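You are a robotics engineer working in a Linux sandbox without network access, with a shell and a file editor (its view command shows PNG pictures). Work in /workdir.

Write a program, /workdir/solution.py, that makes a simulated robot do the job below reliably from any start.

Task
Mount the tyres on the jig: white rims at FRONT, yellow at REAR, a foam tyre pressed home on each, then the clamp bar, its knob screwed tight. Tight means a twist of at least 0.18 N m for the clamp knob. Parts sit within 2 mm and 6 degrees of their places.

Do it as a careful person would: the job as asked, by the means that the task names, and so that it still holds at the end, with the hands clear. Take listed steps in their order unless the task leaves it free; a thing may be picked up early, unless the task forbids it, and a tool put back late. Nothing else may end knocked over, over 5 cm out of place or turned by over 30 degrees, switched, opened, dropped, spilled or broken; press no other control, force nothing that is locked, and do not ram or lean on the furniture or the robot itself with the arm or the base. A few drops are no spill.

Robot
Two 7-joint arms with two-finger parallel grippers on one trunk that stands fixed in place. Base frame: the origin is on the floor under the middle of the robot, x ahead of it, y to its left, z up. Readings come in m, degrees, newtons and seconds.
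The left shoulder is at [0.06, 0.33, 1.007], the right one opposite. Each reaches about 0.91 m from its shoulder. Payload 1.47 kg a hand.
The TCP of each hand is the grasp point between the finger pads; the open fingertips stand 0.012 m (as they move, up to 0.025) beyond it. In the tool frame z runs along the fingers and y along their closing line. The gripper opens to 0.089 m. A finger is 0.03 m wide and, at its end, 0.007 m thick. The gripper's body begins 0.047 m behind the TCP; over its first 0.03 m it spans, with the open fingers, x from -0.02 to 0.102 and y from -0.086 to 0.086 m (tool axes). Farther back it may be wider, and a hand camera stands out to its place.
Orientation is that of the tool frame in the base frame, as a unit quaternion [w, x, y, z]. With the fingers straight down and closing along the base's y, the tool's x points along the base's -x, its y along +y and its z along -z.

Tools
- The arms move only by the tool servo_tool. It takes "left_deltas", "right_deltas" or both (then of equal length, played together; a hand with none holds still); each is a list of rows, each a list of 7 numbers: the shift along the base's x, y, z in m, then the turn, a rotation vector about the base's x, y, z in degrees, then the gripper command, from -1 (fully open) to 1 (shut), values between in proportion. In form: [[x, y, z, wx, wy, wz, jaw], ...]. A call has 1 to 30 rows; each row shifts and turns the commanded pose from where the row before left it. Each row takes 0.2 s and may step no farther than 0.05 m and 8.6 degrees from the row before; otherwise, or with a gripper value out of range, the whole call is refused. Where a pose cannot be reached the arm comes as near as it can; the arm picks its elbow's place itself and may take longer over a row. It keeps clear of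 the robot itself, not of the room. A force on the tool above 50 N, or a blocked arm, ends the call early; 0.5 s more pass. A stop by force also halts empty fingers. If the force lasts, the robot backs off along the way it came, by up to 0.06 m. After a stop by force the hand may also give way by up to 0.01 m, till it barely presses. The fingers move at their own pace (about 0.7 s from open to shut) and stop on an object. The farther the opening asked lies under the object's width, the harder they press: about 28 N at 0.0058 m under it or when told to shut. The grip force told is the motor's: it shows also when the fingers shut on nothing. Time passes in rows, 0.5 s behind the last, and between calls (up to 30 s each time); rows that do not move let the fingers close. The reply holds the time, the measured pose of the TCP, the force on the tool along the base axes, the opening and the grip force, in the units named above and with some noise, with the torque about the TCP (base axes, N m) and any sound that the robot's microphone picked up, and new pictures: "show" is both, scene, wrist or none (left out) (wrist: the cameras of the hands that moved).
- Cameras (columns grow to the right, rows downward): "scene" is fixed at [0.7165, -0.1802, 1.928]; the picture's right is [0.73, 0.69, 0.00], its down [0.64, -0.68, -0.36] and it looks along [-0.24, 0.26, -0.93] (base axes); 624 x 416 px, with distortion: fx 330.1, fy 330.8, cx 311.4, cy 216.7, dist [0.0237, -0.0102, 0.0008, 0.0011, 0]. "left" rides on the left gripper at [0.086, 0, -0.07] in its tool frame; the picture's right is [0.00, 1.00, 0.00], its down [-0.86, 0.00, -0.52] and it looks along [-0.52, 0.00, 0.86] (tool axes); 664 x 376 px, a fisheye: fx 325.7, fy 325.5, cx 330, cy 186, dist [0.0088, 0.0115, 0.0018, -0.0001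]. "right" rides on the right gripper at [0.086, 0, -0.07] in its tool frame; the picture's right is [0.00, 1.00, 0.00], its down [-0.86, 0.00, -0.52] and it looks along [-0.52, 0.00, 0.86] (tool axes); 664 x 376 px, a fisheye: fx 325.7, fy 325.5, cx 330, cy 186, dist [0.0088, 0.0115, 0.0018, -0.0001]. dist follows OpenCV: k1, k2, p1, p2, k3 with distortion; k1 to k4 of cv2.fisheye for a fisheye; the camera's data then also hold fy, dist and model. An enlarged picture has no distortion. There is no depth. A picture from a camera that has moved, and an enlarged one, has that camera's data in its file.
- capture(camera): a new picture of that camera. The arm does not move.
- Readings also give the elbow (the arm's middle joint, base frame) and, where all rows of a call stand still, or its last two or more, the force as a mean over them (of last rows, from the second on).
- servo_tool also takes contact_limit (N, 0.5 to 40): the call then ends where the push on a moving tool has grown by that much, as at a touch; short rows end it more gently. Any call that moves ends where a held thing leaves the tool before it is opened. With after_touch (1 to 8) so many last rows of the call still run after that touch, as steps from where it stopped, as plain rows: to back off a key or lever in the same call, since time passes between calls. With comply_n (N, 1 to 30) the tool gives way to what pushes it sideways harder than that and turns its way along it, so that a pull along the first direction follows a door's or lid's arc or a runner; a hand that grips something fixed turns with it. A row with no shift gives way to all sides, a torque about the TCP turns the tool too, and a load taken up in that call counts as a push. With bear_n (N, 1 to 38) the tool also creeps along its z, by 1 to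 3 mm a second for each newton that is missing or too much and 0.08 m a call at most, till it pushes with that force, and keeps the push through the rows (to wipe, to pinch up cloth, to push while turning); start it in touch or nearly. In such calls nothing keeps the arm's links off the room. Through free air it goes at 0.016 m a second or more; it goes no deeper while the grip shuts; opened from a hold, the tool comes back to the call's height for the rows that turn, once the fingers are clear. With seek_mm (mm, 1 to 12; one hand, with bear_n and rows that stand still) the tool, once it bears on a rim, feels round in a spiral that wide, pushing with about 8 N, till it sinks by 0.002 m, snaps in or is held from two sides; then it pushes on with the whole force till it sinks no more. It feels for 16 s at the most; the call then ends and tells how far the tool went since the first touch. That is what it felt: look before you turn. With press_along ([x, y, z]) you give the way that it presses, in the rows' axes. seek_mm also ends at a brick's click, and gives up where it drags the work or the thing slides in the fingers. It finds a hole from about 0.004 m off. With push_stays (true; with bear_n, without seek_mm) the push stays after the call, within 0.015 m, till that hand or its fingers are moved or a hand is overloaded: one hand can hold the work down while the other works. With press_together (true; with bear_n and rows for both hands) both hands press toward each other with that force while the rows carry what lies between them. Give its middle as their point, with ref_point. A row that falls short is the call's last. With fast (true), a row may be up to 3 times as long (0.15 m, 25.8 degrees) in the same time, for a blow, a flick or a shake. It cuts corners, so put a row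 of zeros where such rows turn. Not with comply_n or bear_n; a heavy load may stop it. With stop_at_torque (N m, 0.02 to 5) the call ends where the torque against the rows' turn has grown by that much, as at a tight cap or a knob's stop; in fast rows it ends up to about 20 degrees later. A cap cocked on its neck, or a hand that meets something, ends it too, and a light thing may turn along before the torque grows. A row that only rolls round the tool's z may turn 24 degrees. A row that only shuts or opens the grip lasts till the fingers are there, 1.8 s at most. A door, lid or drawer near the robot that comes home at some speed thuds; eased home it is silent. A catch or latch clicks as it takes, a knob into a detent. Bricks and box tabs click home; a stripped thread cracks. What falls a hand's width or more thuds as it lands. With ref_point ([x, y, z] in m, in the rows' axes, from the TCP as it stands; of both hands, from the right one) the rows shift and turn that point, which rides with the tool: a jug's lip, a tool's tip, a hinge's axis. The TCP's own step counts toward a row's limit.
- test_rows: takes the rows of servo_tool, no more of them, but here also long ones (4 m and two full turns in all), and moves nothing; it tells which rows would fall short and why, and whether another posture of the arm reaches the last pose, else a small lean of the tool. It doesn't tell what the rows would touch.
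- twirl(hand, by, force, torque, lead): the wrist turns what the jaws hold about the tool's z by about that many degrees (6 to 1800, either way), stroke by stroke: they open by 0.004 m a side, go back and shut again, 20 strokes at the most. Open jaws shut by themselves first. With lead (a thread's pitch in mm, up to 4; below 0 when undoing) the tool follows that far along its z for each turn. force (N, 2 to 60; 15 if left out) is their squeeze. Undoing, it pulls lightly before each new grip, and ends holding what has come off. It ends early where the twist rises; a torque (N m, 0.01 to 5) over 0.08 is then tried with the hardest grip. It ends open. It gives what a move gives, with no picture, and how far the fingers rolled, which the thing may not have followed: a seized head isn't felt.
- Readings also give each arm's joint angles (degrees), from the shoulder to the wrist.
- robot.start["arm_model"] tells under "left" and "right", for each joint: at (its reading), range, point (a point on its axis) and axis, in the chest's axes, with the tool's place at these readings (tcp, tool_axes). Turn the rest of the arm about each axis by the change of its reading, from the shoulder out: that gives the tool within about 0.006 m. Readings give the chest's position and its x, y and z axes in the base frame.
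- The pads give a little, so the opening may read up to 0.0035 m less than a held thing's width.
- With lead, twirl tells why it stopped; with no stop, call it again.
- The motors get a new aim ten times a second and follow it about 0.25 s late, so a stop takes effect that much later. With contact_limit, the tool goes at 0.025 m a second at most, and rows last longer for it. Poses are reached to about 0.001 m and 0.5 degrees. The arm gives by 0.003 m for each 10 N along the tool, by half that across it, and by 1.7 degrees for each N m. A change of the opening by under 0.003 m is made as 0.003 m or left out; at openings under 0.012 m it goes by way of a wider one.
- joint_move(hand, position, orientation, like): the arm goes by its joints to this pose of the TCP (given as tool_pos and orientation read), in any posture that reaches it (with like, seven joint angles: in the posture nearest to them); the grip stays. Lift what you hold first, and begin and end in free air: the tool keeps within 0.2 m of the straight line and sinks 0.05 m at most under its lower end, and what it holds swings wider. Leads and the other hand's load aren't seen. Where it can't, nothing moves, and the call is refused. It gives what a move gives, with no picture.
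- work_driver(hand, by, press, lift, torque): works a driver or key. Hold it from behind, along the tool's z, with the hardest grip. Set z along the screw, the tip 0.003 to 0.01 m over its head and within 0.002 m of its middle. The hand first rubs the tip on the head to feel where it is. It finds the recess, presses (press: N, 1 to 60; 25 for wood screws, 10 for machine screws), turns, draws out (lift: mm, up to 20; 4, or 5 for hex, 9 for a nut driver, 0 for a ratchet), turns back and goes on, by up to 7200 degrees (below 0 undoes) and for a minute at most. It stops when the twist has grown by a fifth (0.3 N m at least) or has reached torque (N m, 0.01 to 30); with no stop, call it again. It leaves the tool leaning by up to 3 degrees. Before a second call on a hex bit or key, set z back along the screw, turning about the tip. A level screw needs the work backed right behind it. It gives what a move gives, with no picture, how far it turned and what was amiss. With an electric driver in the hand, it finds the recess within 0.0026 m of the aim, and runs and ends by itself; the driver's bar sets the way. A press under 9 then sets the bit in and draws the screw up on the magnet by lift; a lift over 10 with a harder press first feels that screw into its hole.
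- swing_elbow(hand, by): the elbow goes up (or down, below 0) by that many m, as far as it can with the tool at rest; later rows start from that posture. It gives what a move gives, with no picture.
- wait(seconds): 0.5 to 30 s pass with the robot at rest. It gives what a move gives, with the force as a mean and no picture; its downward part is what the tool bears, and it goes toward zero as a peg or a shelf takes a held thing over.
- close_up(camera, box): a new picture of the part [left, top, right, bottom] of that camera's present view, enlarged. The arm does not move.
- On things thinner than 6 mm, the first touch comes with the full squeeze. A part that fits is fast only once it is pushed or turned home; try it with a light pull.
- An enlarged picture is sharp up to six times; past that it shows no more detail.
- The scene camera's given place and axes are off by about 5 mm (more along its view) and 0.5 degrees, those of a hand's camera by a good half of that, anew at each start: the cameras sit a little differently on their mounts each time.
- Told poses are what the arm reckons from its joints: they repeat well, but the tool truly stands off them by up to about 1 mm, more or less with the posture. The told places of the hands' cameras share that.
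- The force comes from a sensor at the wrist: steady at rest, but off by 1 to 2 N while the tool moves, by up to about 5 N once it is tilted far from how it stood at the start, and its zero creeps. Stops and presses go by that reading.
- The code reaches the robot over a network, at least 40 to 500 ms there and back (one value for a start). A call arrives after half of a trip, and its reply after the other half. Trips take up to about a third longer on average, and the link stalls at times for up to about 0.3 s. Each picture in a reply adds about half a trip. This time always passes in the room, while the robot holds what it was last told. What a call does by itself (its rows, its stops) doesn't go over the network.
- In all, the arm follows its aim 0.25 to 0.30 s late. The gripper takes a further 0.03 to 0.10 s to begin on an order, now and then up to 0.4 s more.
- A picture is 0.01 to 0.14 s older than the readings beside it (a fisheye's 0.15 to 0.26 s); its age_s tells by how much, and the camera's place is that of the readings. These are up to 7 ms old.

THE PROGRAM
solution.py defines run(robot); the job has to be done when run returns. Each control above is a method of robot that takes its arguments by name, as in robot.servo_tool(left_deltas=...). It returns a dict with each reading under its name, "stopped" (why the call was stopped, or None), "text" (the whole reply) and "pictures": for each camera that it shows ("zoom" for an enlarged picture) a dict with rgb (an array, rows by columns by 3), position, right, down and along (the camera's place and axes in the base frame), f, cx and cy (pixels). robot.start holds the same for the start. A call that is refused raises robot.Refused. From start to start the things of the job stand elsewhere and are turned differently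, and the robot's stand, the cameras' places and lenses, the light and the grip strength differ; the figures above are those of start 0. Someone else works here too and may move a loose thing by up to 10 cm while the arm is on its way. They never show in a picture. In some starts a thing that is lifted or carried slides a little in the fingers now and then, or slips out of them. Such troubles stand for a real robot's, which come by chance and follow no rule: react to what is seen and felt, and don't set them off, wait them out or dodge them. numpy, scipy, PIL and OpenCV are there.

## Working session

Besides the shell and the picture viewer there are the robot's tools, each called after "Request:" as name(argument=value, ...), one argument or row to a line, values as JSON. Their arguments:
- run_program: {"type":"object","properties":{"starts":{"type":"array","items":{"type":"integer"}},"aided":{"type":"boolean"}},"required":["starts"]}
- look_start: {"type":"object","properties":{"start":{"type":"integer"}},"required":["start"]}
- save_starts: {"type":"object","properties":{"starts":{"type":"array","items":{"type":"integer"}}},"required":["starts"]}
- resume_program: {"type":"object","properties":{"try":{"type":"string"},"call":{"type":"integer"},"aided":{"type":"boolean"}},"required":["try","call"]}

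Start 0 reads:
time_s: 0.0
left_tool_pos: [0.3317, 0.6244, 1.1491]
left_orientation: [0.001, 0.0, 1.0, -0.002]
left_force: [0.0, 0.0, 0.0]
left_wrist_torque: [0.0, 0.0, 0.0]
left_opening: 0.0887
left_finger_force: 0.0
left_joint angles: [-26.7, -13.6, -17.2, 100.5, -3.8, 92.6, 136.3]
left_elbow: [0.035, 0.3352, 1.304]
right_tool_pos: [0.3636, -0.1434, 1.1541]
right_orientation: [-0.001, 0.0, 1.0, 0.0]
right_force: [0.0, 0.0, 0.0]
right_wrist_torque: [0.0, 0.0, 0.0]
right_opening: 0.0887
right_finger_force: 0.0
right_joint angles: [61.1, -23.0, -21.7, 106.7, -8.3, 94.9, -139.8]
right_elbow: [0.0429, -0.4001, 1.296]
chest position: [0.0, -0.0, 1.0068]
chest axes: [[1.0, -0.0002, 0.0], [0.0002, 1.0, 0.0], [0.0, 0.0, 1.0]]
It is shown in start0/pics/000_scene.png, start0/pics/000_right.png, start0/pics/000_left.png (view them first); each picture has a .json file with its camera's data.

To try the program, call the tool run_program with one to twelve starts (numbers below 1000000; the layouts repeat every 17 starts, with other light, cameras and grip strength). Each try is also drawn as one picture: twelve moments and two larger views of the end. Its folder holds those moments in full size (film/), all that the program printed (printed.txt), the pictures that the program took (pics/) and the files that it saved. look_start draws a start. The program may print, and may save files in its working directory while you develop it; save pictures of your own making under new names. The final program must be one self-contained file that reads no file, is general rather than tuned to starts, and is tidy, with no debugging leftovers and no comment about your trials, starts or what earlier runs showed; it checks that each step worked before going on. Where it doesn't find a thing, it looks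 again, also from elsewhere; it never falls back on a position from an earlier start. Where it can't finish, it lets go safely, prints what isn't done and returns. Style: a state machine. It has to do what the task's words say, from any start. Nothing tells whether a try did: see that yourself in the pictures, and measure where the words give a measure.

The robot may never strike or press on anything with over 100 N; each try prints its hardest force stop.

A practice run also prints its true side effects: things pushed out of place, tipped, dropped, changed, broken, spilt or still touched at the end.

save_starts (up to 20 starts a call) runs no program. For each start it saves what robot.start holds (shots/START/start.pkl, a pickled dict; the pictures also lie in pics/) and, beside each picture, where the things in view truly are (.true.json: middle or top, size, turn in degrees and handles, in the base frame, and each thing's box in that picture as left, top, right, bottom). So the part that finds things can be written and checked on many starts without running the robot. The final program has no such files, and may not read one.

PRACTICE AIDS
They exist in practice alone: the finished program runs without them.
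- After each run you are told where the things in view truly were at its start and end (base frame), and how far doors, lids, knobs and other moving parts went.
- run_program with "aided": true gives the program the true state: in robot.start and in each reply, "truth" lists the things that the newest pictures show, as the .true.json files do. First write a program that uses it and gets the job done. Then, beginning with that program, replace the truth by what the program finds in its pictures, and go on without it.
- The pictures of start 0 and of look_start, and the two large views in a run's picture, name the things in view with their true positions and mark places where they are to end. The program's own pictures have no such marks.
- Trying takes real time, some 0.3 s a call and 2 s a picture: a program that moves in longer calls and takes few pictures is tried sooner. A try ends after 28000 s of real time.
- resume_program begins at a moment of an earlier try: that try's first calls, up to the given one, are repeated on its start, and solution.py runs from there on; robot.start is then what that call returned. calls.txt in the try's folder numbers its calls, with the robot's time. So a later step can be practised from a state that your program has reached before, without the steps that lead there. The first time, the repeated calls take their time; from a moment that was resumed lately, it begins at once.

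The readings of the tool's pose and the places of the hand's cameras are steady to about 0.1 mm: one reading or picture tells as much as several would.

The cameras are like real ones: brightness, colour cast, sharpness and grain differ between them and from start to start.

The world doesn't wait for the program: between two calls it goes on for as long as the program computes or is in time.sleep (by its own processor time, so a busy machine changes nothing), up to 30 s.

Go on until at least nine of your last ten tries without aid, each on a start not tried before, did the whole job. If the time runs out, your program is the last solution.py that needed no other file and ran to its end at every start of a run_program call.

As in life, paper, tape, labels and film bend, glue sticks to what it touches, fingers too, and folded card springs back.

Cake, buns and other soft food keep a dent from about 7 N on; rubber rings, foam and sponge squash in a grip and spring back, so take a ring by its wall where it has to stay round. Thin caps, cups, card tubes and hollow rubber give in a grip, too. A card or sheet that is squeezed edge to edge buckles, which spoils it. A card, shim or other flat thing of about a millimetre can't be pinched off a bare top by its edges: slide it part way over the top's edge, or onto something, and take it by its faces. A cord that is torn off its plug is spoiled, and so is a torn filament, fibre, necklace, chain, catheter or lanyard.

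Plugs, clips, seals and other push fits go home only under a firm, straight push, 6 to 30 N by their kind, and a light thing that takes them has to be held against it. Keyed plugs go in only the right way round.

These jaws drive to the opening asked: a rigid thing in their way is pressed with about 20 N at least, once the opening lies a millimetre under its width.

```bash
cd /workdir; ls -laR . | head -50; cat start0/pics/*.json; nproc; free -g; python3 -c "import sys, cv2, numpy, scipy, PIL; print(sys.version, cv2.__version__, numpy.__version__, scipy.__version__, PIL.__version__)"
```

```text
.:
total 16
drwxr-xr-x  4 agent agent 4096 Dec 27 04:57 .
drwxr-xr-x 22 root  root  4096 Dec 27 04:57 ..
drwxr-xr-x  2 agent agent 4096 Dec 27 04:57 pics
drwxr-xr-x  3 agent agent 4096 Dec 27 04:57 start0

./pics:
total 8
drwxr-xr-x 2 agent agent 4096 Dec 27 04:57 .
drwxr-xr-x 4 agent agent 4096 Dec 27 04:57 ..

./start0:
total 12
drwxr-xr-x 3 agent agent 4096 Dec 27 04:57 .
drwxr-xr-x 4 agent agent 4096 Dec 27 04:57 ..
drwxr-xr-x 2 agent agent 4096 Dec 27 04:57 pics

./start0/pics:
total 1000
drwxr-xr-x 2 agent agent   4096 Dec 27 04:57 .
drwxr-xr-x 3 agent agent   4096 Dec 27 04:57 ..
-rw-r--r-- 1 agent agent    272 Jan  1  1970 000_left.json
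-rw-r--r-- 1 agent agent 302432 Jan  1  1970 000_left.png
-rw-r--r-- 1 agent agent    271 Jan  1  1970 000_right.json
-rw-r--r-- 1 agent agent 314820 Jan  1  1970 000_right.png
-rw-r--r-- 1 agent agent    274 Jan  1  1970 000_scene.json
-rw-r--r-- 1 agent agent 383488 Jan  1  1970 000_scene.png
{"position": [0.2471, 0.6249, 1.2201], "right": [0.0013, 1.0, -0.002], "down": [0.8553, -0.0001, 0.5181], "along": [0.5181, -0.0024, -0.8553], "f": 325.7, "cx": 330.0, "cy": 186.0, "fy": 325.5, "dist": [0.0088, 0.0115, 0.0018, -0.0001], "model": "fisheye", "age_s": 0.211}{"position": [0.2784, -0.142, 1.2225], "right": [0.0002, 1.0, 0.0003], "down": [0.8563, -0.0003, 0.5164], "along": [0.5164, 0.0003, -0.8563], "f": 325.7, "cx": 330.0, "cy": 186.0, "fy": 325.5, "dist": [0.0088, 0.0115, 0.0018, -0.0001], "model": "fisheye", "age_s": 0.238}{"position": [0.7165, -0.1802, 1.928], "right": [0.7284, 0.6852, 0.0], "down": [0.6403, -0.6806, -0.3561], "along": [-0.244, 0.2593, -0.9345], "f": 330.1, "cx": 311.4, "cy": 216.7, "fy": 330.8, "dist": [0.0237, -0.0102, 0.0008, 0.0011, 0], "model": "radial", "age_s": 0.019}2
               total        used        free      shared  buff/cache   available
Mem:               3           0           3           0           0           3
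Swap:              0           0           0
3.13.15 (main, Aug  5 2026, 12:25:43) [GCC 15.3.0] 4.12.0 2.3.5 1.16.1 12.3.0
```

View /workdir/start0/pics/000_scene.png

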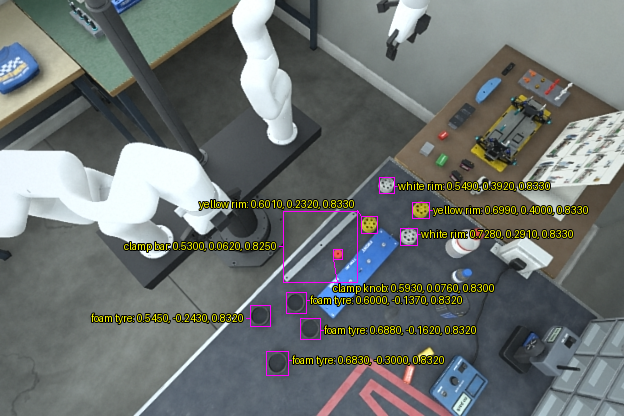

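View /workdir/start0/pics/000_right.png

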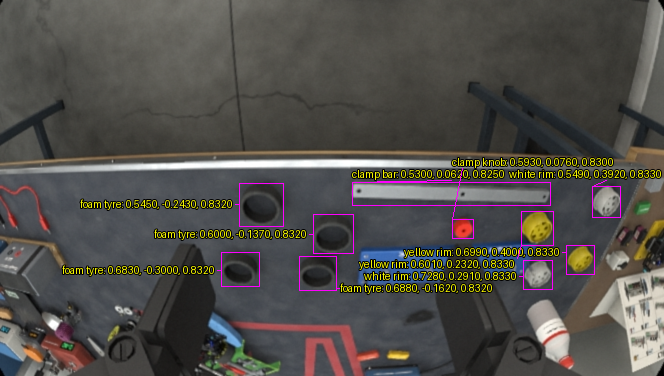

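View /workdir/start0/pics/000_left.png

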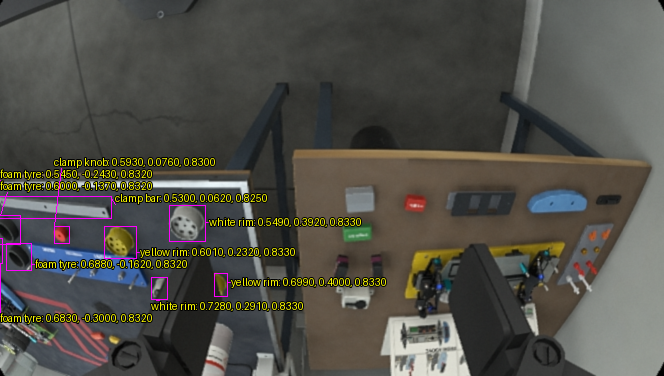

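Request:
save_starts(
  starts=[0,1,2,3,4,5,6,7,8,9,10,11,12,13,14,15,16],
)

```text
shots/0: start.pkl, pics/000_scene.true.json, pics/000_right.true.json, pics/000_left.true.json
shots/1: start.pkl, pics/000_scene.true.json, pics/000_right.true.json, pics/000_left.true.json
shots/2: start.pkl, pics/000_scene.true.json, pics/000_right.true.json, pics/000_left.true.json
shots/3: start.pkl, pics/000_scene.true.json, pics/000_right.true.json, pics/000_left.true.json
shots/4: start.pkl, pics/000_scene.true.json, pics/000_right.true.json, pics/000_left.true.json
shots/5: start.pkl, pics/000_scene.true.json, pics/000_right.true.json, pics/000_left.true.json
shots/6: start.pkl, pics/000_scene.true.json, pics/000_right.true.json, pics/000_left.true.json
shots/7: start.pkl, pics/000_scene.true.json, pics/000_right.true.json, pics/000_left.true.json
shots/8: start.pkl, pics/000_scene.true.json, pics/000_right.true.json, pics/000_left.true.json
shots/9: start.pkl, pics/000_scene.true.json, pics/000_right.true.json, pics/000_left.true.json
shots/10: start.pkl, pics/000_scene.true.json, pics/000_right.true.json, pics/000_left.true.json
shots/11: start.pkl, pics/000_scene.true.json, pics/000_right.true.json, pics/000_left.true.json
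shots/12: start.pkl, pics/000_scene.true.json, pics/000_right.true.json, pics/000_left.true.json
shots/13: start.pkl, pics/000_scene.true.json, pics/000_right.true.json, pics/000_left.true.json
shots/14: start.pkl, pics/000_scene.true.json, pics/000_right.true.json, pics/000_left.true.json
shots/15: start.pkl, pics/000_scene.true.json, pics/000_right.true.json, pics/000_left.true.json
shots/16: start.pkl, pics/000_scene.true.json, pics/000_right.true.json, pics/000_left.true.json
```

```bash
cd /workdir; ls -R shots/0; cat shots/0/pics/000_scene.true.json; echo; python3 -c "
import pickle
s=pickle.load(open('shots/0/start.pkl','rb'))
for k,v in s.items():
    if k=='pictures':
        for c,p in v.items():
            print(c,{a:(b if a!='rgb' else b.shape) for a,b in p.items()})
    else: print(k,':',v)
"
```

```text
shots/0:
pics
start.pkl

shots/0/pics:
000_left.json
000_left.png
000_left.true.json
000_right.json
000_right.png
000_right.true.json
000_scene.json
000_scene.png
000_scene.true.json
{"time_s": 0.0, "things": [{"name": "white rim", "centre": [0.728, 0.291, 0.833], "size": [0.054, 0.054, 0.026], "yaw": -61.0, "tilt": 0, "foot_top_z": [0.82, 0.846], "box": [400, 228, 417, 245]}, {"name": "white rim", "centre": [0.549, 0.392, 0.833], "size": [0.054, 0.054, 0.026], "yaw": -36.0, "tilt": 0, "foot_top_z": [0.82, 0.846], "box": [379, 177, 394, 193]}, {"name": "yellow rim", "centre": [0.699, 0.4, 0.833], "size": [0.054, 0.054, 0.026], "yaw": -54.0, "tilt": 0, "foot_top_z": [0.82, 0.846], "box": [412, 202, 429, 218]}, {"name": "yellow rim", "centre": [0.601, 0.232, 0.833], "size": [0.054, 0.054, 0.026], "yaw": -20.0, "tilt": 0, "foot_top_z": [0.82, 0.846], "box": [361, 216, 377, 233]}, {"name": "clamp bar", "centre": [0.53, 0.062, 0.825], "size": [0.34, 0.022, 0.01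], "yaw": -92.0, "tilt": 0, "foot_top_z": [0.82, 0.83], "box": [283, 211, 357, 282]}, {"name": "foam tyre", "centre": [0.6, -0.137, 0.832], "size": [0.062, 0.062, 0.024], "yaw": -97.0, "tilt": 0, "foot_top_z": [0.82, 0.844], "box": [286, 292, 306, 313]}, {"name": "foam tyre", "centre": [0.545, -0.243, 0.832], "size": [0.062, 0.062, 0.024], "yaw": -89.0, "tilt": 0, "foot_top_z": [0.82, 0.844], "box": [250, 305, 270, 326]}, {"name": "foam tyre", "centre": [0.688, -0.162, 0.832], "size": [0.062, 0.062, 0.024], "yaw": -82.0, "tilt": 0, "foot_top_z": [0.82, 0.844], "box": [300, 318, 320, 339]}, {"name": "foam tyre", "centre": [0.683, -0.3, 0.832], "size": [0.062, 0.062, 0.024], "yaw": -84.0, "tilt": 0, "foot_top_z": [0.82, 0.844], "box": [266, 351, 288, 375]}, {"name": "clamp knob", "centre": [0.593, 0.076, 0.83], "size": [0.03, 0.03, 0.02], "yaw": 35.0, "tilt": 0, "foot_top_z": [0.82, 0.84], "box": [333, 249, 342, 259]}]}
stopped : None
text : time_s: 0.0
left_tool_pos: [0.3317, 0.6244, 1.1491]
left_orientation: [0.001, 0.0, 1.0, -0.002]
left_force: [0.0, 0.0, 0.0]
left_wrist_torque: [0.0, 0.0, 0.0]
left_opening: 0.0887
left_finger_force: 0.0
left_joint angles: [-26.7, -13.6, -17.2, 100.5, -3.8, 92.6, 136.3]
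left_elbow: [0.035, 0.3352, 1.304]
right_tool_pos: [0.3636, -0.1434, 1.1541]
right_orientation: [-0.001, 0.0, 1.0, 0.0]
right_force: [0.0, 0.0, 0.0]
right_wrist_torque: [0.0, 0.0, 0.0]
right_opening: 0.0887
right_finger_force: 0.0
right_joint angles: [61.1, -23.0, -21.7, 106.7, -8.3, 94.9, -139.8]
right_elbow: [0.0429, -0.4001, 1.296]
chest position: [0.0, -0.0, 1.0068]
chest axes: [[1.0, -0.0002, 0.0], [0.0002, 1.0, 0.0], [0.0, 0.0, 1.0]]
time_s : 0.0
left_tool_pos : [0.3317, 0.6244, 1.1491]
left_orientation : [0.001, 0.0, 1.0, -0.002]
left_force : [0.0, 0.0, 0.0]
left_wrist_torque : [0.0, 0.0, 0.0]
left_opening : 0.0887
left_finger_force : 0.0
left_joint angles : [-26.7, -13.6, -17.2, 100.5, -3.8, 92.6, 136.3]
left_elbow : [0.035, 0.3352, 1.304]
right_tool_pos : [0.3636, -0.1434, 1.1541]
right_orientation : [-0.001, 0.0, 1.0, 0.0]
right_force : [0.0, 0.0, 0.0]
right_wrist_torque : [0.0, 0.0, 0.0]
right_opening : 0.0887
right_finger_force : 0.0
right_joint angles : [61.1, -23.0, -21.7, 106.7, -8.3, 94.9, -139.8]
right_elbow : [0.0429, -0.4001, 1.296]
chest position : [0.0, -0.0, 1.0068]
chest axes : [[1.0, -0.0002, 0.0], [0.0002, 1.0, 0.0], [0.0, 0.0, 1.0]]
scene {'position': array([ 0.7165, -0.1802,  1.928 ]), 'right': array([0.7284, 0.6852, 0.    ]), 'down': array([ 0.6403, -0.6806, -0.3561]), 'along': array([-0.244 ,  0.2593, -0.9345]), 'f': 330.1, 'cx': 311.4, 'cy': 216.7, 'fy': 330.8, 'dist': array([ 0.0237, -0.0102,  0.0008,  0.0011,  0.    ]), 'model': 'radial', 'age_s': 0.019, 'rgb': (416, 624, 3)}
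right {'position': array([ 0.2784, -0.142 ,  1.2225]), 'right': array([2.e-04, 1.e+00, 3.e-04]), 'down': array([ 8.563e-01, -3.000e-04,  5.164e-01]), 'along': array([ 5.164e-01,  3.000e-04, -8.563e-01]), 'f': 325.7, 'cx': 330.0, 'cy': 186.0, 'fy': 325.5, 'dist': array([ 0.0088,  0.0115,  0.0018, -0.0001]), 'model': 'fisheye', 'age_s': 0.238, 'rgb': (376, 664, 3)}
left {'position': array([0.2471, 0.6249, 1.2201]), 'right': array([ 0.0013,  1.    , -0.002 ]), 'down': array([ 8.553e-01, -1.000e-04,  5.181e-01]), 'along': array([ 0.5181, -0.0024, -0.8553]), 'f': 325.7, 'cx': 330.0, 'cy': 186.0, 'fy': 325.5, 'dist': array([ 0.0088,  0.0115,  0.0018, -0.0001]), 'model': 'fisheye', 'age_s': 0.211, 'rgb': (376, 664, 3)}
arm_model : {'left': {'at': [-26.69, -13.59, -17.24, 100.47, -3.84, 92.59, 136.32], 'range': [[-175.0, 175.0], [-116.0, 118.0], [-175.0, 175.0], [-3.0, 181.0], [-175.0, 175.0], [-95.0, 178.0], [-175.0, 175.0]], 'point': [[0.06, 0.33, 0.0], [0.06, 0.33, 0.0], [-0.0015, 0.2991, 0.2848], [0.0351, 0.3349, 0.2966], [0.2764, 0.5726, 0.3889], [0.2764, 0.5726, 0.3889], [0.3315, 0.6248, 0.2918]], 'axis': [[0.0, 0.0, -1.0], [-0.4491, 0.8935, 0.0], [0.2099, 0.1055, -0.972], [-0.6863, 0.7239, -0.0696], [-0.7229, -0.6896, -0.0441], [-0.6901, 0.7237, -0.0027], [-0.001, 0.0027, 1.0]], 'slides': [False, False, False, False, False, False, False], 'tcp': [0.3317, 0.6244, 0.142], 'tool_axes': [[-1.0, 0.0006, -0.001], [0.0006, 1.0, -0.0027], [0.001, -0.0027, -1.0]]}, 'right': {'at': [61.07, -22.99, -21.67, 106.65, -8.29, 94.87, -139.76], 'range': [[-175.0, 175.0], [-116.0, 118.0], [-175.0, 175.0], [-3.0, 181.0], [-175.0, 175.0], [-95.0, 178.0], [-175.0, 175.0]], 'point': [[0.06, -0.33, 0.0], [0.06, -0.33, 0.0], [0.0046, -0.4302, 0.2697], [0.0433, -0.4002, 0.2888], [0.3061, -0.1923,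 0.3939], [0.3061, -0.1923, 0.3939], [0.3639, -0.1432, 0.2969]], 'axis': [[0.0, 0.0, 1.0], [-0.8752, 0.4838, 0.0], [-0.1889, -0.3418, 0.9206], [-0.6489, 0.7471, 0.1442], [0.7603, 0.6442, 0.0839], [-0.6465, 0.7629, 0.0006], [-0.0012, -0.0003, -1.0]], 'slides': [False, False, False, False, False, False, False], 'tcp': [0.3638, -0.1432, 0.1471], 'tool_axes': [[-1.0, -0.0006, 0.0012], [-0.0006, 1.0, -0.0003], [-0.0012, -0.0003, -1.0]]}}
```

```bash
cd /workdir; python3 -c "
import pickle, json
for i in range(17):
    s=pickle.load(open(f'shots/{i}/start.pkl','rb'))
    print(i, 'L',s['left_tool_pos'],s['left_orientation'],'R',s['right_tool_pos'],s['right_orientation'], s['chest position'], s['scene']['position'] if 'scene' in s else s['pictures']['scene']['position'])
    print('   ', s['left_joint angles'], s['right_joint angles'])
    th={}
    for c in ['scene','left','right']:
        for t in json.load(open(f'shots/{i}/pics/000_{c}.true.json'))['things']:
            th[(t['name'],tuple(t['centre']))]=t
    for k in sorted(th):
        t=th[k]; print('      ',t['name'],t['centre'],t['size'],t['yaw'],t['foot_top_z'], {a:b for a,b in t.items() if a not in ('name','centre','size','yaw','tilt','foot_top_z','box')})
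"
```

```text
0 L [0.3317, 0.6244, 1.1491] [0.001, 0.0, 1.0, -0.002] R [0.3636, -0.1434, 1.1541] [-0.001, 0.0, 1.0, 0.0] [0.0, -0.0, 1.0068] [ 0.7165 -0.1802  1.928 ]
    [-26.7, -13.6, -17.2, 100.5, -3.8, 92.6, 136.3] [61.1, -23.0, -21.7, 106.7, -8.3, 94.9, -139.8]
       clamp bar [0.53, 0.062, 0.825] [0.34, 0.022, 0.01] -92.0 [0.82, 0.83] {}
       clamp knob [0.593, 0.076, 0.83] [0.03, 0.03, 0.02] 35.0 [0.82, 0.84] {}
       foam tyre [0.545, -0.243, 0.832] [0.062, 0.062, 0.024] -89.0 [0.82, 0.844] {}
       foam tyre [0.6, -0.137, 0.832] [0.062, 0.062, 0.024] -97.0 [0.82, 0.844] {}
       foam tyre [0.683, -0.3, 0.832] [0.062, 0.062, 0.024] -84.0 [0.82, 0.844] {}
       foam tyre [0.688, -0.162, 0.832] [0.062, 0.062, 0.024] -82.0 [0.82, 0.844] {}
       white rim [0.549, 0.392, 0.833] [0.054, 0.054, 0.026] -36.0 [0.82, 0.846] {}
       white rim [0.728, 0.291, 0.833] [0.054, 0.054, 0.026] -61.0 [0.82, 0.846] {}
       yellow rim [0.601, 0.232, 0.833] [0.054, 0.054, 0.026] -20.0 [0.82, 0.846] {}
       yellow rim [0.699, 0.4, 0.833] [0.054, 0.054, 0.026] -54.0 [0.82, 0.846] {}
1 L [0.3025, 0.6489, 1.142] [0.0, 0.0, 1.0, 0.0] R [0.3773, -0.1048, 1.1191] [0.0, 0.0, 1.0, 0.0] [0.0001, 0.0001, 1.0071] [0.3467 0.2177 1.9661]
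    [-43.9, -13.4, -7.4, 102.1, -1.7, 91.2, 128.9] [53.6, -17.1, -14.9, 108.9, -4.4, 87.7, -140.5]
       clamp bar [0.462, 0.13, 0.825] [0.34, 0.022, 0.01] -90.0 [0.82, 0.83] {}
       clamp knob [0.687, 0.165, 0.83] [0.03, 0.03, 0.02] -71.0 [0.82, 0.84] {}
       foam tyre [0.547, -0.23, 0.832] [0.062, 0.062, 0.024] -76.0 [0.82, 0.844] {}
       foam tyre [0.558, -0.098, 0.832] [0.062, 0.062, 0.024] -174.0 [0.82, 0.844] {}
       foam tyre [0.646, -0.213, 0.832] [0.062, 0.062, 0.024] -102.0 [0.82, 0.844] {}
       foam tyre [0.671, -0.082, 0.832] [0.062, 0.062, 0.024] -138.0 [0.82, 0.844] {}
       receiver cover [0.505, 0.723, 0.752] [0.047, 0.037, 0.024] -85.0 [0.74, 0.763] {}
       white rim [0.534, 0.446, 0.833] [0.054, 0.054, 0.026] -55.0 [0.82, 0.846] {}
       white rim [0.645, 0.334, 0.833] [0.054, 0.054, 0.026] -88.0 [0.82, 0.846] {}
       yellow rim [0.549, 0.355, 0.833] [0.054, 0.054, 0.026] -44.0 [0.82, 0.846] {}
       yellow rim [0.638, 0.464, 0.833] [0.054, 0.054, 0.026] -84.0 [0.82, 0.846] {}
2 L [0.3516, 0.1719, 1.1426] [0.0, 0.0, 1.0, 0.0] R [0.465, -0.6498, 1.0992] [0.0, 0.0, 1.0, 0.0] [-0.0001, 0.0, 1.0069] [0.4575 0.007  2.0162]
    [54.1, -28.0, -17.8, 112.8, -8.3, 93.9, -142.4] [-25.0, 8.4, -14.8, 85.3, 2.2, 86.6, 140.2]
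       clamp bar [0.475, 0.083, 0.825] [0.34, 0.022, 0.01] -91.0 [0.82, 0.83] {}
       clamp knob [0.557, 0.148, 0.83] [0.03, 0.03, 0.02] -109.0 [0.82, 0.84] {}
       clutch shoe [0.817, -0.654, 0.822] [0.023, 0.023, 0.005] -51.0 [0.82, 0.825] {}
       exhaust coupler [0.805, -0.535, 0.833] [0.018, 0.018, 0.027] -90.0 [0.82, 0.847] {}
       foam tyre [0.525, -0.15, 0.832] [0.062, 0.062, 0.024] 176.0 [0.82, 0.844] {}
       foam tyre [0.539, -0.241, 0.832] [0.062, 0.062, 0.024] -97.0 [0.82, 0.844] {}
       foam tyre [0.627, -0.136, 0.832] [0.062, 0.062, 0.024] -77.0 [0.82, 0.844] {}
       foam tyre [0.664, -0.277, 0.832] [0.062, 0.062, 0.024] 157.0 [0.82, 0.844] {}
       front foam wheel [0.766, -0.477, 0.85] [0.061, 0.061, 0.026] -57.0 [0.819, 0.881] {}Traceback (most recent call last):
  File "<string>", line 12, in <module>
    t=th[k]; print('      ',t['name'],t['centre'],t['size'],t['yaw'],t['foot_top_z'], {a:b for a,b in t.items() if a not in ('name','centre','size','yaw','tilt','foot_top_z','box')})
                                                  ~^^^^^^^^
KeyError: 'size'
```

```bash
cd /workdir; mkdir -p v; python3 -c "
import pickle, json, cv2, numpy as np
ims=[]
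for i in range(17):
    s=pickle.load(open(f'shots/{i}/start.pkl','rb'))
    im=s['pictures']['scene']['rgb'][:,:,::-1].copy()
    cv2.putText(im,str(i),(5,25),0,0.8,(0,255,255),2)
    ims.append(im)
ims.append(np.zeros_like(ims[0]))
for k in range(3):
    g=np.vstack([np.hstack(ims[k*6+r*2:k*6+r*2+2]) for r in range(3)])
    cv2.imwrite(f'v/scene{k}.png',g)
"
```

```text
(no output)
```

```bash
cd /workdir; python3 -c "
import pickle, json
for i in range(17):
    s=pickle.load(open(f'shots/{i}/start.pkl','rb'))
    print(i, 'L',s['left_tool_pos'],s['left_orientation'],'R',s['right_tool_pos'],s['right_orientation'], s['chest position'], s['pictures']['scene']['position'])
    print('   ', s['left_joint angles'], s['right_joint angles'])
    th={}
    for c in ['scene','left','right']:
        for t in json.load(open(f'shots/{i}/pics/000_{c}.true.json'))['things']:
            th[(t['name'],tuple(t.get('centre',t.get('top',[]))))]=t
    names={}
    for k in sorted(th):
        t=th[k]; names.setdefault(t['name'],[]).append(t)
    for n in names:
        if n in ('clamp bar','clamp knob','foam tyre','white rim','yellow rim'):
            print('     ',n,[(t['centre'],t['yaw']) if n=='clamp bar' else t['centre'] for t in names[n]], set(tuple(t['size']) for t in names[n]))
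    print('      other:',[n for n in names if n not in ('clamp bar','clamp knob','foam tyre','white rim','yellow rim')])
"
```

```text
0 L [0.3317, 0.6244, 1.1491] [0.001, 0.0, 1.0, -0.002] R [0.3636, -0.1434, 1.1541] [-0.001, 0.0, 1.0, 0.0] [0.0, -0.0, 1.0068] [ 0.7165 -0.1802  1.928 ]
    [-26.7, -13.6, -17.2, 100.5, -3.8, 92.6, 136.3] [61.1, -23.0, -21.7, 106.7, -8.3, 94.9, -139.8]
      clamp bar [([0.53, 0.062, 0.825], -92.0)] {(0.34, 0.022, 0.01)}
      clamp knob [[0.593, 0.076, 0.83]] {(0.03, 0.03, 0.02)}
      foam tyre [[0.545, -0.243, 0.832], [0.6, -0.137, 0.832], [0.683, -0.3, 0.832], [0.688, -0.162, 0.832]] {(0.062, 0.062, 0.024)}
      white rim [[0.549, 0.392, 0.833], [0.728, 0.291, 0.833]] {(0.054, 0.054, 0.026)}
      yellow rim [[0.601, 0.232, 0.833], [0.699, 0.4, 0.833]] {(0.054, 0.054, 0.026)}
      other: []
1 L [0.3025, 0.6489, 1.142] [0.0, 0.0, 1.0, 0.0] R [0.3773, -0.1048, 1.1191] [0.0, 0.0, 1.0, 0.0] [0.0001, 0.0001, 1.0071] [0.3467 0.2177 1.9661]
    [-43.9, -13.4, -7.4, 102.1, -1.7, 91.2, 128.9] [53.6, -17.1, -14.9, 108.9, -4.4, 87.7, -140.5]
      clamp bar [([0.462, 0.13, 0.825], -90.0)] {(0.34, 0.022, 0.01)}
      clamp knob [[0.687, 0.165, 0.83]] {(0.03, 0.03, 0.02)}
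      foam tyre [[0.547, -0.23, 0.832], [0.558, -0.098, 0.832], [0.646, -0.213, 0.832], [0.671, -0.082, 0.832]] {(0.062, 0.062, 0.024)}
      white rim [[0.534, 0.446, 0.833], [0.645, 0.334, 0.833]] {(0.054, 0.054, 0.026)}
      yellow rim [[0.549, 0.355, 0.833], [0.638, 0.464, 0.833]] {(0.054, 0.054, 0.026)}
      other: ['receiver cover']
2 L [0.3516, 0.1719, 1.1426] [0.0, 0.0, 1.0, 0.0] R [0.465, -0.6498, 1.0992] [0.0, 0.0, 1.0, 0.0] [-0.0001, 0.0, 1.0069] [0.4575 0.007  2.0162]
    [54.1, -28.0, -17.8, 112.8, -8.3, 93.9, -142.4] [-25.0, 8.4, -14.8, 85.3, 2.2, 86.6, 140.2]
      clamp bar [([0.475, 0.083, 0.825], -91.0)] {(0.34, 0.022, 0.01)}
      clamp knob [[0.557, 0.148, 0.83]] {(0.03, 0.03, 0.02)}
      foam tyre [[0.525, -0.15, 0.832], [0.539, -0.241, 0.832], [0.627, -0.136, 0.832], [0.664, -0.277, 0.832]] {(0.062, 0.062, 0.024)}
      white rim [[0.532, 0.388, 0.833], [0.655, 0.282, 0.833]] {(0.054, 0.054, 0.026)}
      yellow rim [[0.561, 0.276, 0.833], [0.645, 0.368, 0.833]] {(0.054, 0.054, 0.026)}
      other: ['clutch shoe', 'exhaust coupler', 'front foam wheel', 'front left steering knuckle', 'pinion gear', 'red plug']
3 L [0.4096, 0.2153, 1.1008] [0.0, 0.001, 1.0, 0.0] R [0.3614, -0.1496, 1.0887] [-0.001, 0.001, 1.0, 0.0] [0.0, -0.0, 1.007] [ 0.5818 -0.1629  1.8991]
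    [86.3, -37.1, -47.1, 114.3, -26.2, 92.6, -135.8] [58.5, -26.6, -21.1, 120.4, -9.2, 84.8, -139.7]
      clamp bar [([0.416, 0.056, 0.825], -89.0)] {(0.34, 0.022, 0.01)}
      clamp knob [[0.479, 0.105, 0.83]] {(0.03, 0.03, 0.02)}
      foam tyre [[0.481, -0.276, 0.832], [0.487, -0.133, 0.832], [0.602, -0.287, 0.832], [0.617, -0.161, 0.832]] {(0.062, 0.062, 0.024)}
      white rim [[0.481, 0.198, 0.833], [0.618, 0.301, 0.833]] {(0.054, 0.054, 0.026)}
      yellow rim [[0.466, 0.302, 0.833], [0.611, 0.438, 0.833]] {(0.054, 0.054, 0.026)}
      other: ['fuel bottle', 'lid']
4 L [0.3377, 0.1989, 1.1842] [0.0, -0.001, 1.0, 0.0] R [0.3928, -0.5522, 1.0872] [0.0, 0.0, 1.0, 0.0] [-0.0, -0.0001, 1.0069] [ 0.2878 -0.0491  1.9997]
    [62.7, -31.8, -23.0, 106.6, -12.2, 102.8, -139.8] [-48.8, -15.5, 12.8, 112.8, 3.4, 82.4, 143.2]
      clamp bar [([0.48, 0.124, 0.825], -94.0)] {(0.34, 0.022, 0.01)}
      clamp knob [[0.55, 0.194, 0.83]] {(0.03, 0.03, 0.02)}
      foam tyre [[0.48, -0.103, 0.832], [0.497, -0.237, 0.832], [0.6, -0.111, 0.832], [0.661, -0.208, 0.832]] {(0.062, 0.062, 0.024)}
      white rim [[0.542, 0.472, 0.833], [0.635, 0.333, 0.833]] {(0.054, 0.054, 0.026)}
      yellow rim [[0.503, 0.365, 0.833], [0.673, 0.442, 0.833]] {(0.054, 0.054, 0.026)}
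      other: ['red plug']
5 L [0.3889, 0.0464, 1.0609] [0.0, 0.0, 1.0, 0.0] R [0.3803, -0.2638, 1.128] [0.0, 0.0, 1.0, 0.0] [-0.0, 0.0001, 1.0072] [ 0.5731 -0.2807  1.8921]
    [35.9, -8.8, 4.5, 111.0, 0.7, 77.8, -139.8] [75.3, -41.8, -39.0, 115.0, -25.2, 98.9, -139.9]
      clamp bar [([0.373, -0.078, 0.825], -90.0)] {(0.34, 0.022, 0.01)}
      clamp knob [[0.446, -0.075, 0.83]] {(0.03, 0.03, 0.02)}
      foam tyre [[0.413, -0.311, 0.832], [0.447, -0.441, 0.832], [0.498, -0.274, 0.832], [0.547, -0.439, 0.832]] {(0.062, 0.062, 0.024)}
      white rim [[0.411, 0.24, 0.833], [0.457, 0.034, 0.833]] {(0.054, 0.054, 0.026)}
      yellow rim [[0.415, 0.147, 0.833], [0.571, 0.237, 0.833]] {(0.054, 0.054, 0.026)}
      other: ['fuel bottle', 'lid']
6 L [0.3707, 0.1268, 1.1762] [0.0, 0.0, 1.0, 0.0] R [0.3378, -0.1977, 1.1696] [0.0, 0.0, 1.0, 0.0] [0.0, -0.0002, 1.007] [0.778  0.1419 1.864 ]
    [51.8, -17.6, -14.3, 99.6, -4.3, 97.5, -142.4] [66.8, -33.8, -25.4, 109.8, -14.1, 101.1, -137.4]
      clamp bar [([0.478, -0.025, 0.825], -88.0)] {(0.34, 0.022, 0.01)}
      clamp knob [[0.554, -0.017, 0.83]] {(0.03, 0.03, 0.02)}
      foam tyre [[0.517, -0.261, 0.832], [0.537, -0.361, 0.832], [0.68, -0.23, 0.832], [0.685, -0.351, 0.832]] {(0.062, 0.062, 0.024)}
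      white rim [[0.507, 0.297, 0.833], [0.629, 0.196, 0.833]] {(0.054, 0.054, 0.026)}
      yellow rim [[0.545, 0.101, 0.833], [0.634, 0.33, 0.833]] {(0.054, 0.054, 0.026)}
      other: []
7 L [0.3716, 0.1236, 1.1092] [0.001, 0.0, 1.0, 0.0] R [0.336, -0.2007, 1.1789] [0.001, 0.0, 1.0, 0.0] [0.0001, -0.0, 1.0069] [ 0.5204 -0.0879  1.8856]
    [52.9, -20.6, -15.4, 113.3, -5.4, 86.6, -141.2] [67.5, -33.9, -25.5, 108.1, -14.3, 102.7, -137.4]
      clamp bar [([0.427, 0.02, 0.825], -89.0)] {(0.34, 0.022, 0.01)}
      clamp knob [[0.489, 0.073, 0.83]] {(0.03, 0.03, 0.02)}
      foam tyre [[0.465, -0.258, 0.832], [0.493, -0.389, 0.832], [0.552, -0.238, 0.832], [0.575, -0.359, 0.832]] {(0.062, 0.062, 0.024)}
      white rim [[0.441, 0.297, 0.833], [0.633, 0.179, 0.833]] {(0.054, 0.054, 0.026)}
      yellow rim [[0.54, 0.201, 0.833], [0.614, 0.289, 0.833]] {(0.054, 0.054, 0.026)}
      other: ['lid']
8 L [0.3682, 0.2809, 1.1404] [-0.001, 0.0, 1.0, 0.001] R [0.3765, -0.1074, 1.1636] [-0.001, 0.0, 1.0, 0.0] [0.0001, -0.0, 1.0072] [0.7242 0.0506 1.8714]
    [49.1, -34.8, -25.6, 115.5, -14.5, 96.5, -154.0] [52.1, -15.2, -13.7, 99.6, -3.5, 95.2, -141.4]
      clamp bar [([0.419, 0.057, 0.825], -87.0)] {(0.34, 0.022, 0.01)}
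      clamp knob [[0.504, 0.024, 0.83]] {(0.03, 0.03, 0.02)}
      foam tyre [[0.5, -0.238, 0.832], [0.504, -0.118, 0.832], [0.61, -0.077, 0.832], [0.624, -0.216, 0.832]] {(0.062, 0.062, 0.024)}
      white rim [[0.492, 0.456, 0.833], [0.604, 0.356, 0.833]] {(0.054, 0.054, 0.026)}
      yellow rim [[0.518, 0.333, 0.833], [0.606, 0.459, 0.833]] {(0.054, 0.054, 0.026)}
      other: []
9 L [0.3541, 0.1671, 1.0993] [0.0, 0.001, 1.0, 0.0] R [0.3651, -0.1413, 1.1383] [0.0, 0.0, 1.0, 0.0] [-0.0001, 0.0, 1.0071] [0.5828 0.2217 1.8799]
    [53.2, -28.9, -17.8, 120.8, -8.5, 86.9, -142.1] [61.5, -23.5, -22.1, 109.6, -8.7, 92.3, -139.3]
      clamp bar [([0.426, -0.034, 0.825], -87.0)] {(0.34, 0.022, 0.01)}
      clamp knob [[0.509, 0.073, 0.83]] {(0.03, 0.03, 0.02)}
      foam tyre [[0.472, -0.301, 0.832], [0.504, -0.156, 0.832], [0.608, -0.325, 0.832], [0.627, -0.225, 0.832]] {(0.062, 0.062, 0.024)}
      white rim [[0.481, 0.282, 0.833], [0.582, 0.209, 0.833]] {(0.054, 0.054, 0.026)}
      yellow rim [[0.49, 0.195, 0.833], [0.602, 0.328, 0.833]] {(0.054, 0.054, 0.026)}
      other: ['lid']
10 L [0.3332, 0.6226, 1.1344] [0.001, 0.002, 1.0, 0.0] R [0.3657, -0.1401, 1.1847] [0.0, 0.0, 1.0, 0.0] [0.0001, -0.0001, 1.0071] [0.6993 0.1085 1.9979]
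    [-38.0, -13.9, -7.5, 103.8, -1.8, 89.9, 134.5] [60.3, -20.1, -20.9, 99.3, -7.1, 99.5, -140.7]
      clamp bar [([0.594, 0.074, 0.825], -91.0)] {(0.34, 0.022, 0.01)}
      clamp knob [[0.654, 0.137, 0.83]] {(0.03, 0.03, 0.02)}
      foam tyre [[0.58, -0.147, 0.832], [0.597, -0.261, 0.832], [0.742, -0.277, 0.832], [0.75, -0.168, 0.832]] {(0.062, 0.062, 0.024)}
      white rim [[0.601, 0.386, 0.833], [0.757, 0.299, 0.833]] {(0.054, 0.054, 0.026)}
      yellow rim [[0.667, 0.282, 0.833], [0.761, 0.384, 0.833]] {(0.054, 0.054, 0.026)}
      other: []
11 L [0.2986, 0.652, 1.138] [0.0, 0.001, 1.0, 0.001] R [0.3971, -0.5454, 1.1143] [0.0, 0.0, 1.0, 0.0] [0.0001, -0.0001, 1.0069] [ 0.7388 -0.1529  2.0643]
    [-38.9, -13.9, -12.2, 103.0, -2.9, 90.5, 129.2] [-54.5, -15.4, 18.4, 107.8, 4.8, 86.8, 143.0]
      clamp bar [([0.524, 0.192, 0.825], -89.0)] {(0.34, 0.022, 0.01)}
      clamp knob [[0.608, 0.105, 0.83]] {(0.03, 0.03, 0.02)}
      foam tyre [[0.538, -0.111, 0.832], [0.581, -0.229, 0.832], [0.685, -0.188, 0.832], [0.706, -0.075, 0.832]] {(0.062, 0.062, 0.024)}
      white rim [[0.59, 0.433, 0.833], [0.69, 0.355, 0.833]] {(0.054, 0.054, 0.026)}
      yellow rim [[0.595, 0.338, 0.833], [0.689, 0.449, 0.833]] {(0.054, 0.054, 0.026)}
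      other: ['red plug']
12 L [0.3608, 0.1527, 1.105] [0.0, 0.0, 1.0, 0.0] R [0.3483, -0.1791, 1.1003] [0.0, 0.0, 1.0, 0.0] [0.0, 0.0, 1.0068] [ 0.4437 -0.0787  1.9192]
    [63.0, -27.5, -24.1, 117.7, -10.9, 87.8, -138.2] [67.6, -34.5, -27.7, 121.7, -15.3, 89.5, -135.7]
      clamp bar [([0.377, 0.025, 0.825], -89.0)] {(0.34, 0.022, 0.01)}
      clamp knob [[0.455, 0.124, 0.83]] {(0.03, 0.03, 0.02)}
      foam tyre [[0.422, -0.319, 0.832], [0.446, -0.196, 0.832], [0.548, -0.346, 0.832], [0.582, -0.216, 0.832]] {(0.062, 0.062, 0.024)}
      white rim [[0.423, 0.344, 0.833], [0.544, 0.228, 0.833]] {(0.054, 0.054, 0.026)}
      yellow rim [[0.447, 0.22, 0.833], [0.584, 0.336, 0.833]] {(0.054, 0.054, 0.026)}
      other: ['lid']
13 L [0.3642, 0.1439, 1.099] [0.0, 0.001, 1.0, 0.0] R [0.352, -0.1711, 1.1786] [0.0, 0.0, 1.0, 0.0] [-0.0, 0.0001, 1.0069] [ 0.7636 -0.1075  1.8526]
    [63.2, -26.1, -24.1, 117.7, -10.4, 86.4, -138.1] [70.1, -28.4, -27.4, 104.5, -12.9, 100.8, -136.9]
      clamp bar [([0.475, 0.047, 0.825], -88.0)] {(0.34, 0.022, 0.01)}
      clamp knob [[0.571, -0.023, 0.83]] {(0.03, 0.03, 0.02)}
      foam tyre [[0.503, -0.296, 0.832], [0.558, -0.117, 0.832], [0.599, -0.342, 0.832], [0.684, -0.184, 0.832]] {(0.062, 0.062, 0.024)}
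      white rim [[0.504, 0.338, 0.833], [0.682, 0.25, 0.833]] {(0.054, 0.054, 0.026)}
      yellow rim [[0.562, 0.191, 0.833], [0.619, 0.364, 0.833]] {(0.054, 0.054, 0.026)}
      other: []
14 L [0.3871, 0.2541, 1.1724] [0.001, 0.0, 1.0, 0.001] R [0.36, -0.1528, 1.1397] [0.0, 0.0, 1.0, -0.001] [0.0001, 0.0001, 1.007] [0.5119 0.0042 1.9307]
    [87.7, -41.6, -42.2, 103.9, -27.9, 107.2, -135.5] [56.5, -24.9, -18.8, 111.0, -7.9, 92.8, -141.1]
      clamp bar [([0.468, 0.107, 0.825], -93.0)] {(0.34, 0.022, 0.01)}
      clamp knob [[0.559, -0.006, 0.83]] {(0.03, 0.03, 0.02)}
      foam tyre [[0.501, -0.148, 0.832], [0.512, -0.261, 0.832], [0.639, -0.144, 0.832], [0.641, -0.272, 0.832]] {(0.062, 0.062, 0.024)}
      white rim [[0.497, 0.404, 0.833], [0.645, 0.297, 0.833]] {(0.054, 0.054, 0.026)}
      yellow rim [[0.542, 0.298, 0.833], [0.588, 0.385, 0.833]] {(0.054, 0.054, 0.026)}
      other: []
15 L [0.3534, 0.6021, 1.1425] [0.0, 0.001, 1.0, 0.0] R [0.3453, -0.1842, 1.1612] [0.0, 0.0, 1.0, 0.0] [0.0, 0.0, 1.0071] [ 0.6895 -0.1378  1.9385]
    [-34.1, -13.5, -7.3, 102.1, -1.7, 91.3, 138.7] [69.5, -32.3, -27.2, 109.9, -14.3, 99.1, -136.3]
      clamp bar [([0.518, -0.019, 0.825], -91.0)] {(0.34, 0.022, 0.01)}
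      clamp knob [[0.605, -0.071, 0.83]] {(0.03, 0.03, 0.02)}
      foam tyre [[0.581, -0.183, 0.832], [0.592, -0.308, 0.832], [0.68, -0.174, 0.832], [0.704, -0.285, 0.832]] {(0.062, 0.062, 0.024)}
      white rim [[0.572, 0.357, 0.833], [0.714, 0.233, 0.833]] {(0.054, 0.054, 0.026)}
      yellow rim [[0.585, 0.228, 0.833], [0.674, 0.342, 0.833]] {(0.054, 0.054, 0.026)}
      other: ['receiver cover']
16 L [0.3715, 0.1236, 1.1575] [0.0, 0.0, 1.0, 0.0] R [0.3442, -0.1857, 1.1548] [0.0, 0.0, 1.0, 0.0] [0.0001, -0.0001, 1.0071] [0.7848 0.0886 2.2289]
    [40.2, -17.7, -5.2, 103.4, -1.6, 94.1, -144.9] [65.6, -32.2, -25.0, 111.7, -13.2, 97.8, -137.8]
      clamp bar [([0.42, 0.05, 0.825], -91.0)] {(0.34, 0.022, 0.01)}
      clamp knob [[0.467, 0.029, 0.83]] {(0.03, 0.03, 0.02)}
      foam tyre [[0.482, -0.375, 0.832], [0.499, -0.157, 0.832], [0.545, -0.266, 0.832], [0.61, -0.399, 0.832]] {(0.062, 0.062, 0.024)}
      white rim [[0.452, 0.299, 0.833], [0.6, 0.195, 0.833]] {(0.054, 0.054, 0.026)}
      yellow rim [[0.491, 0.14, 0.833], [0.639, 0.299, 0.833]] {(0.054, 0.054, 0.026)}
      other: []
```

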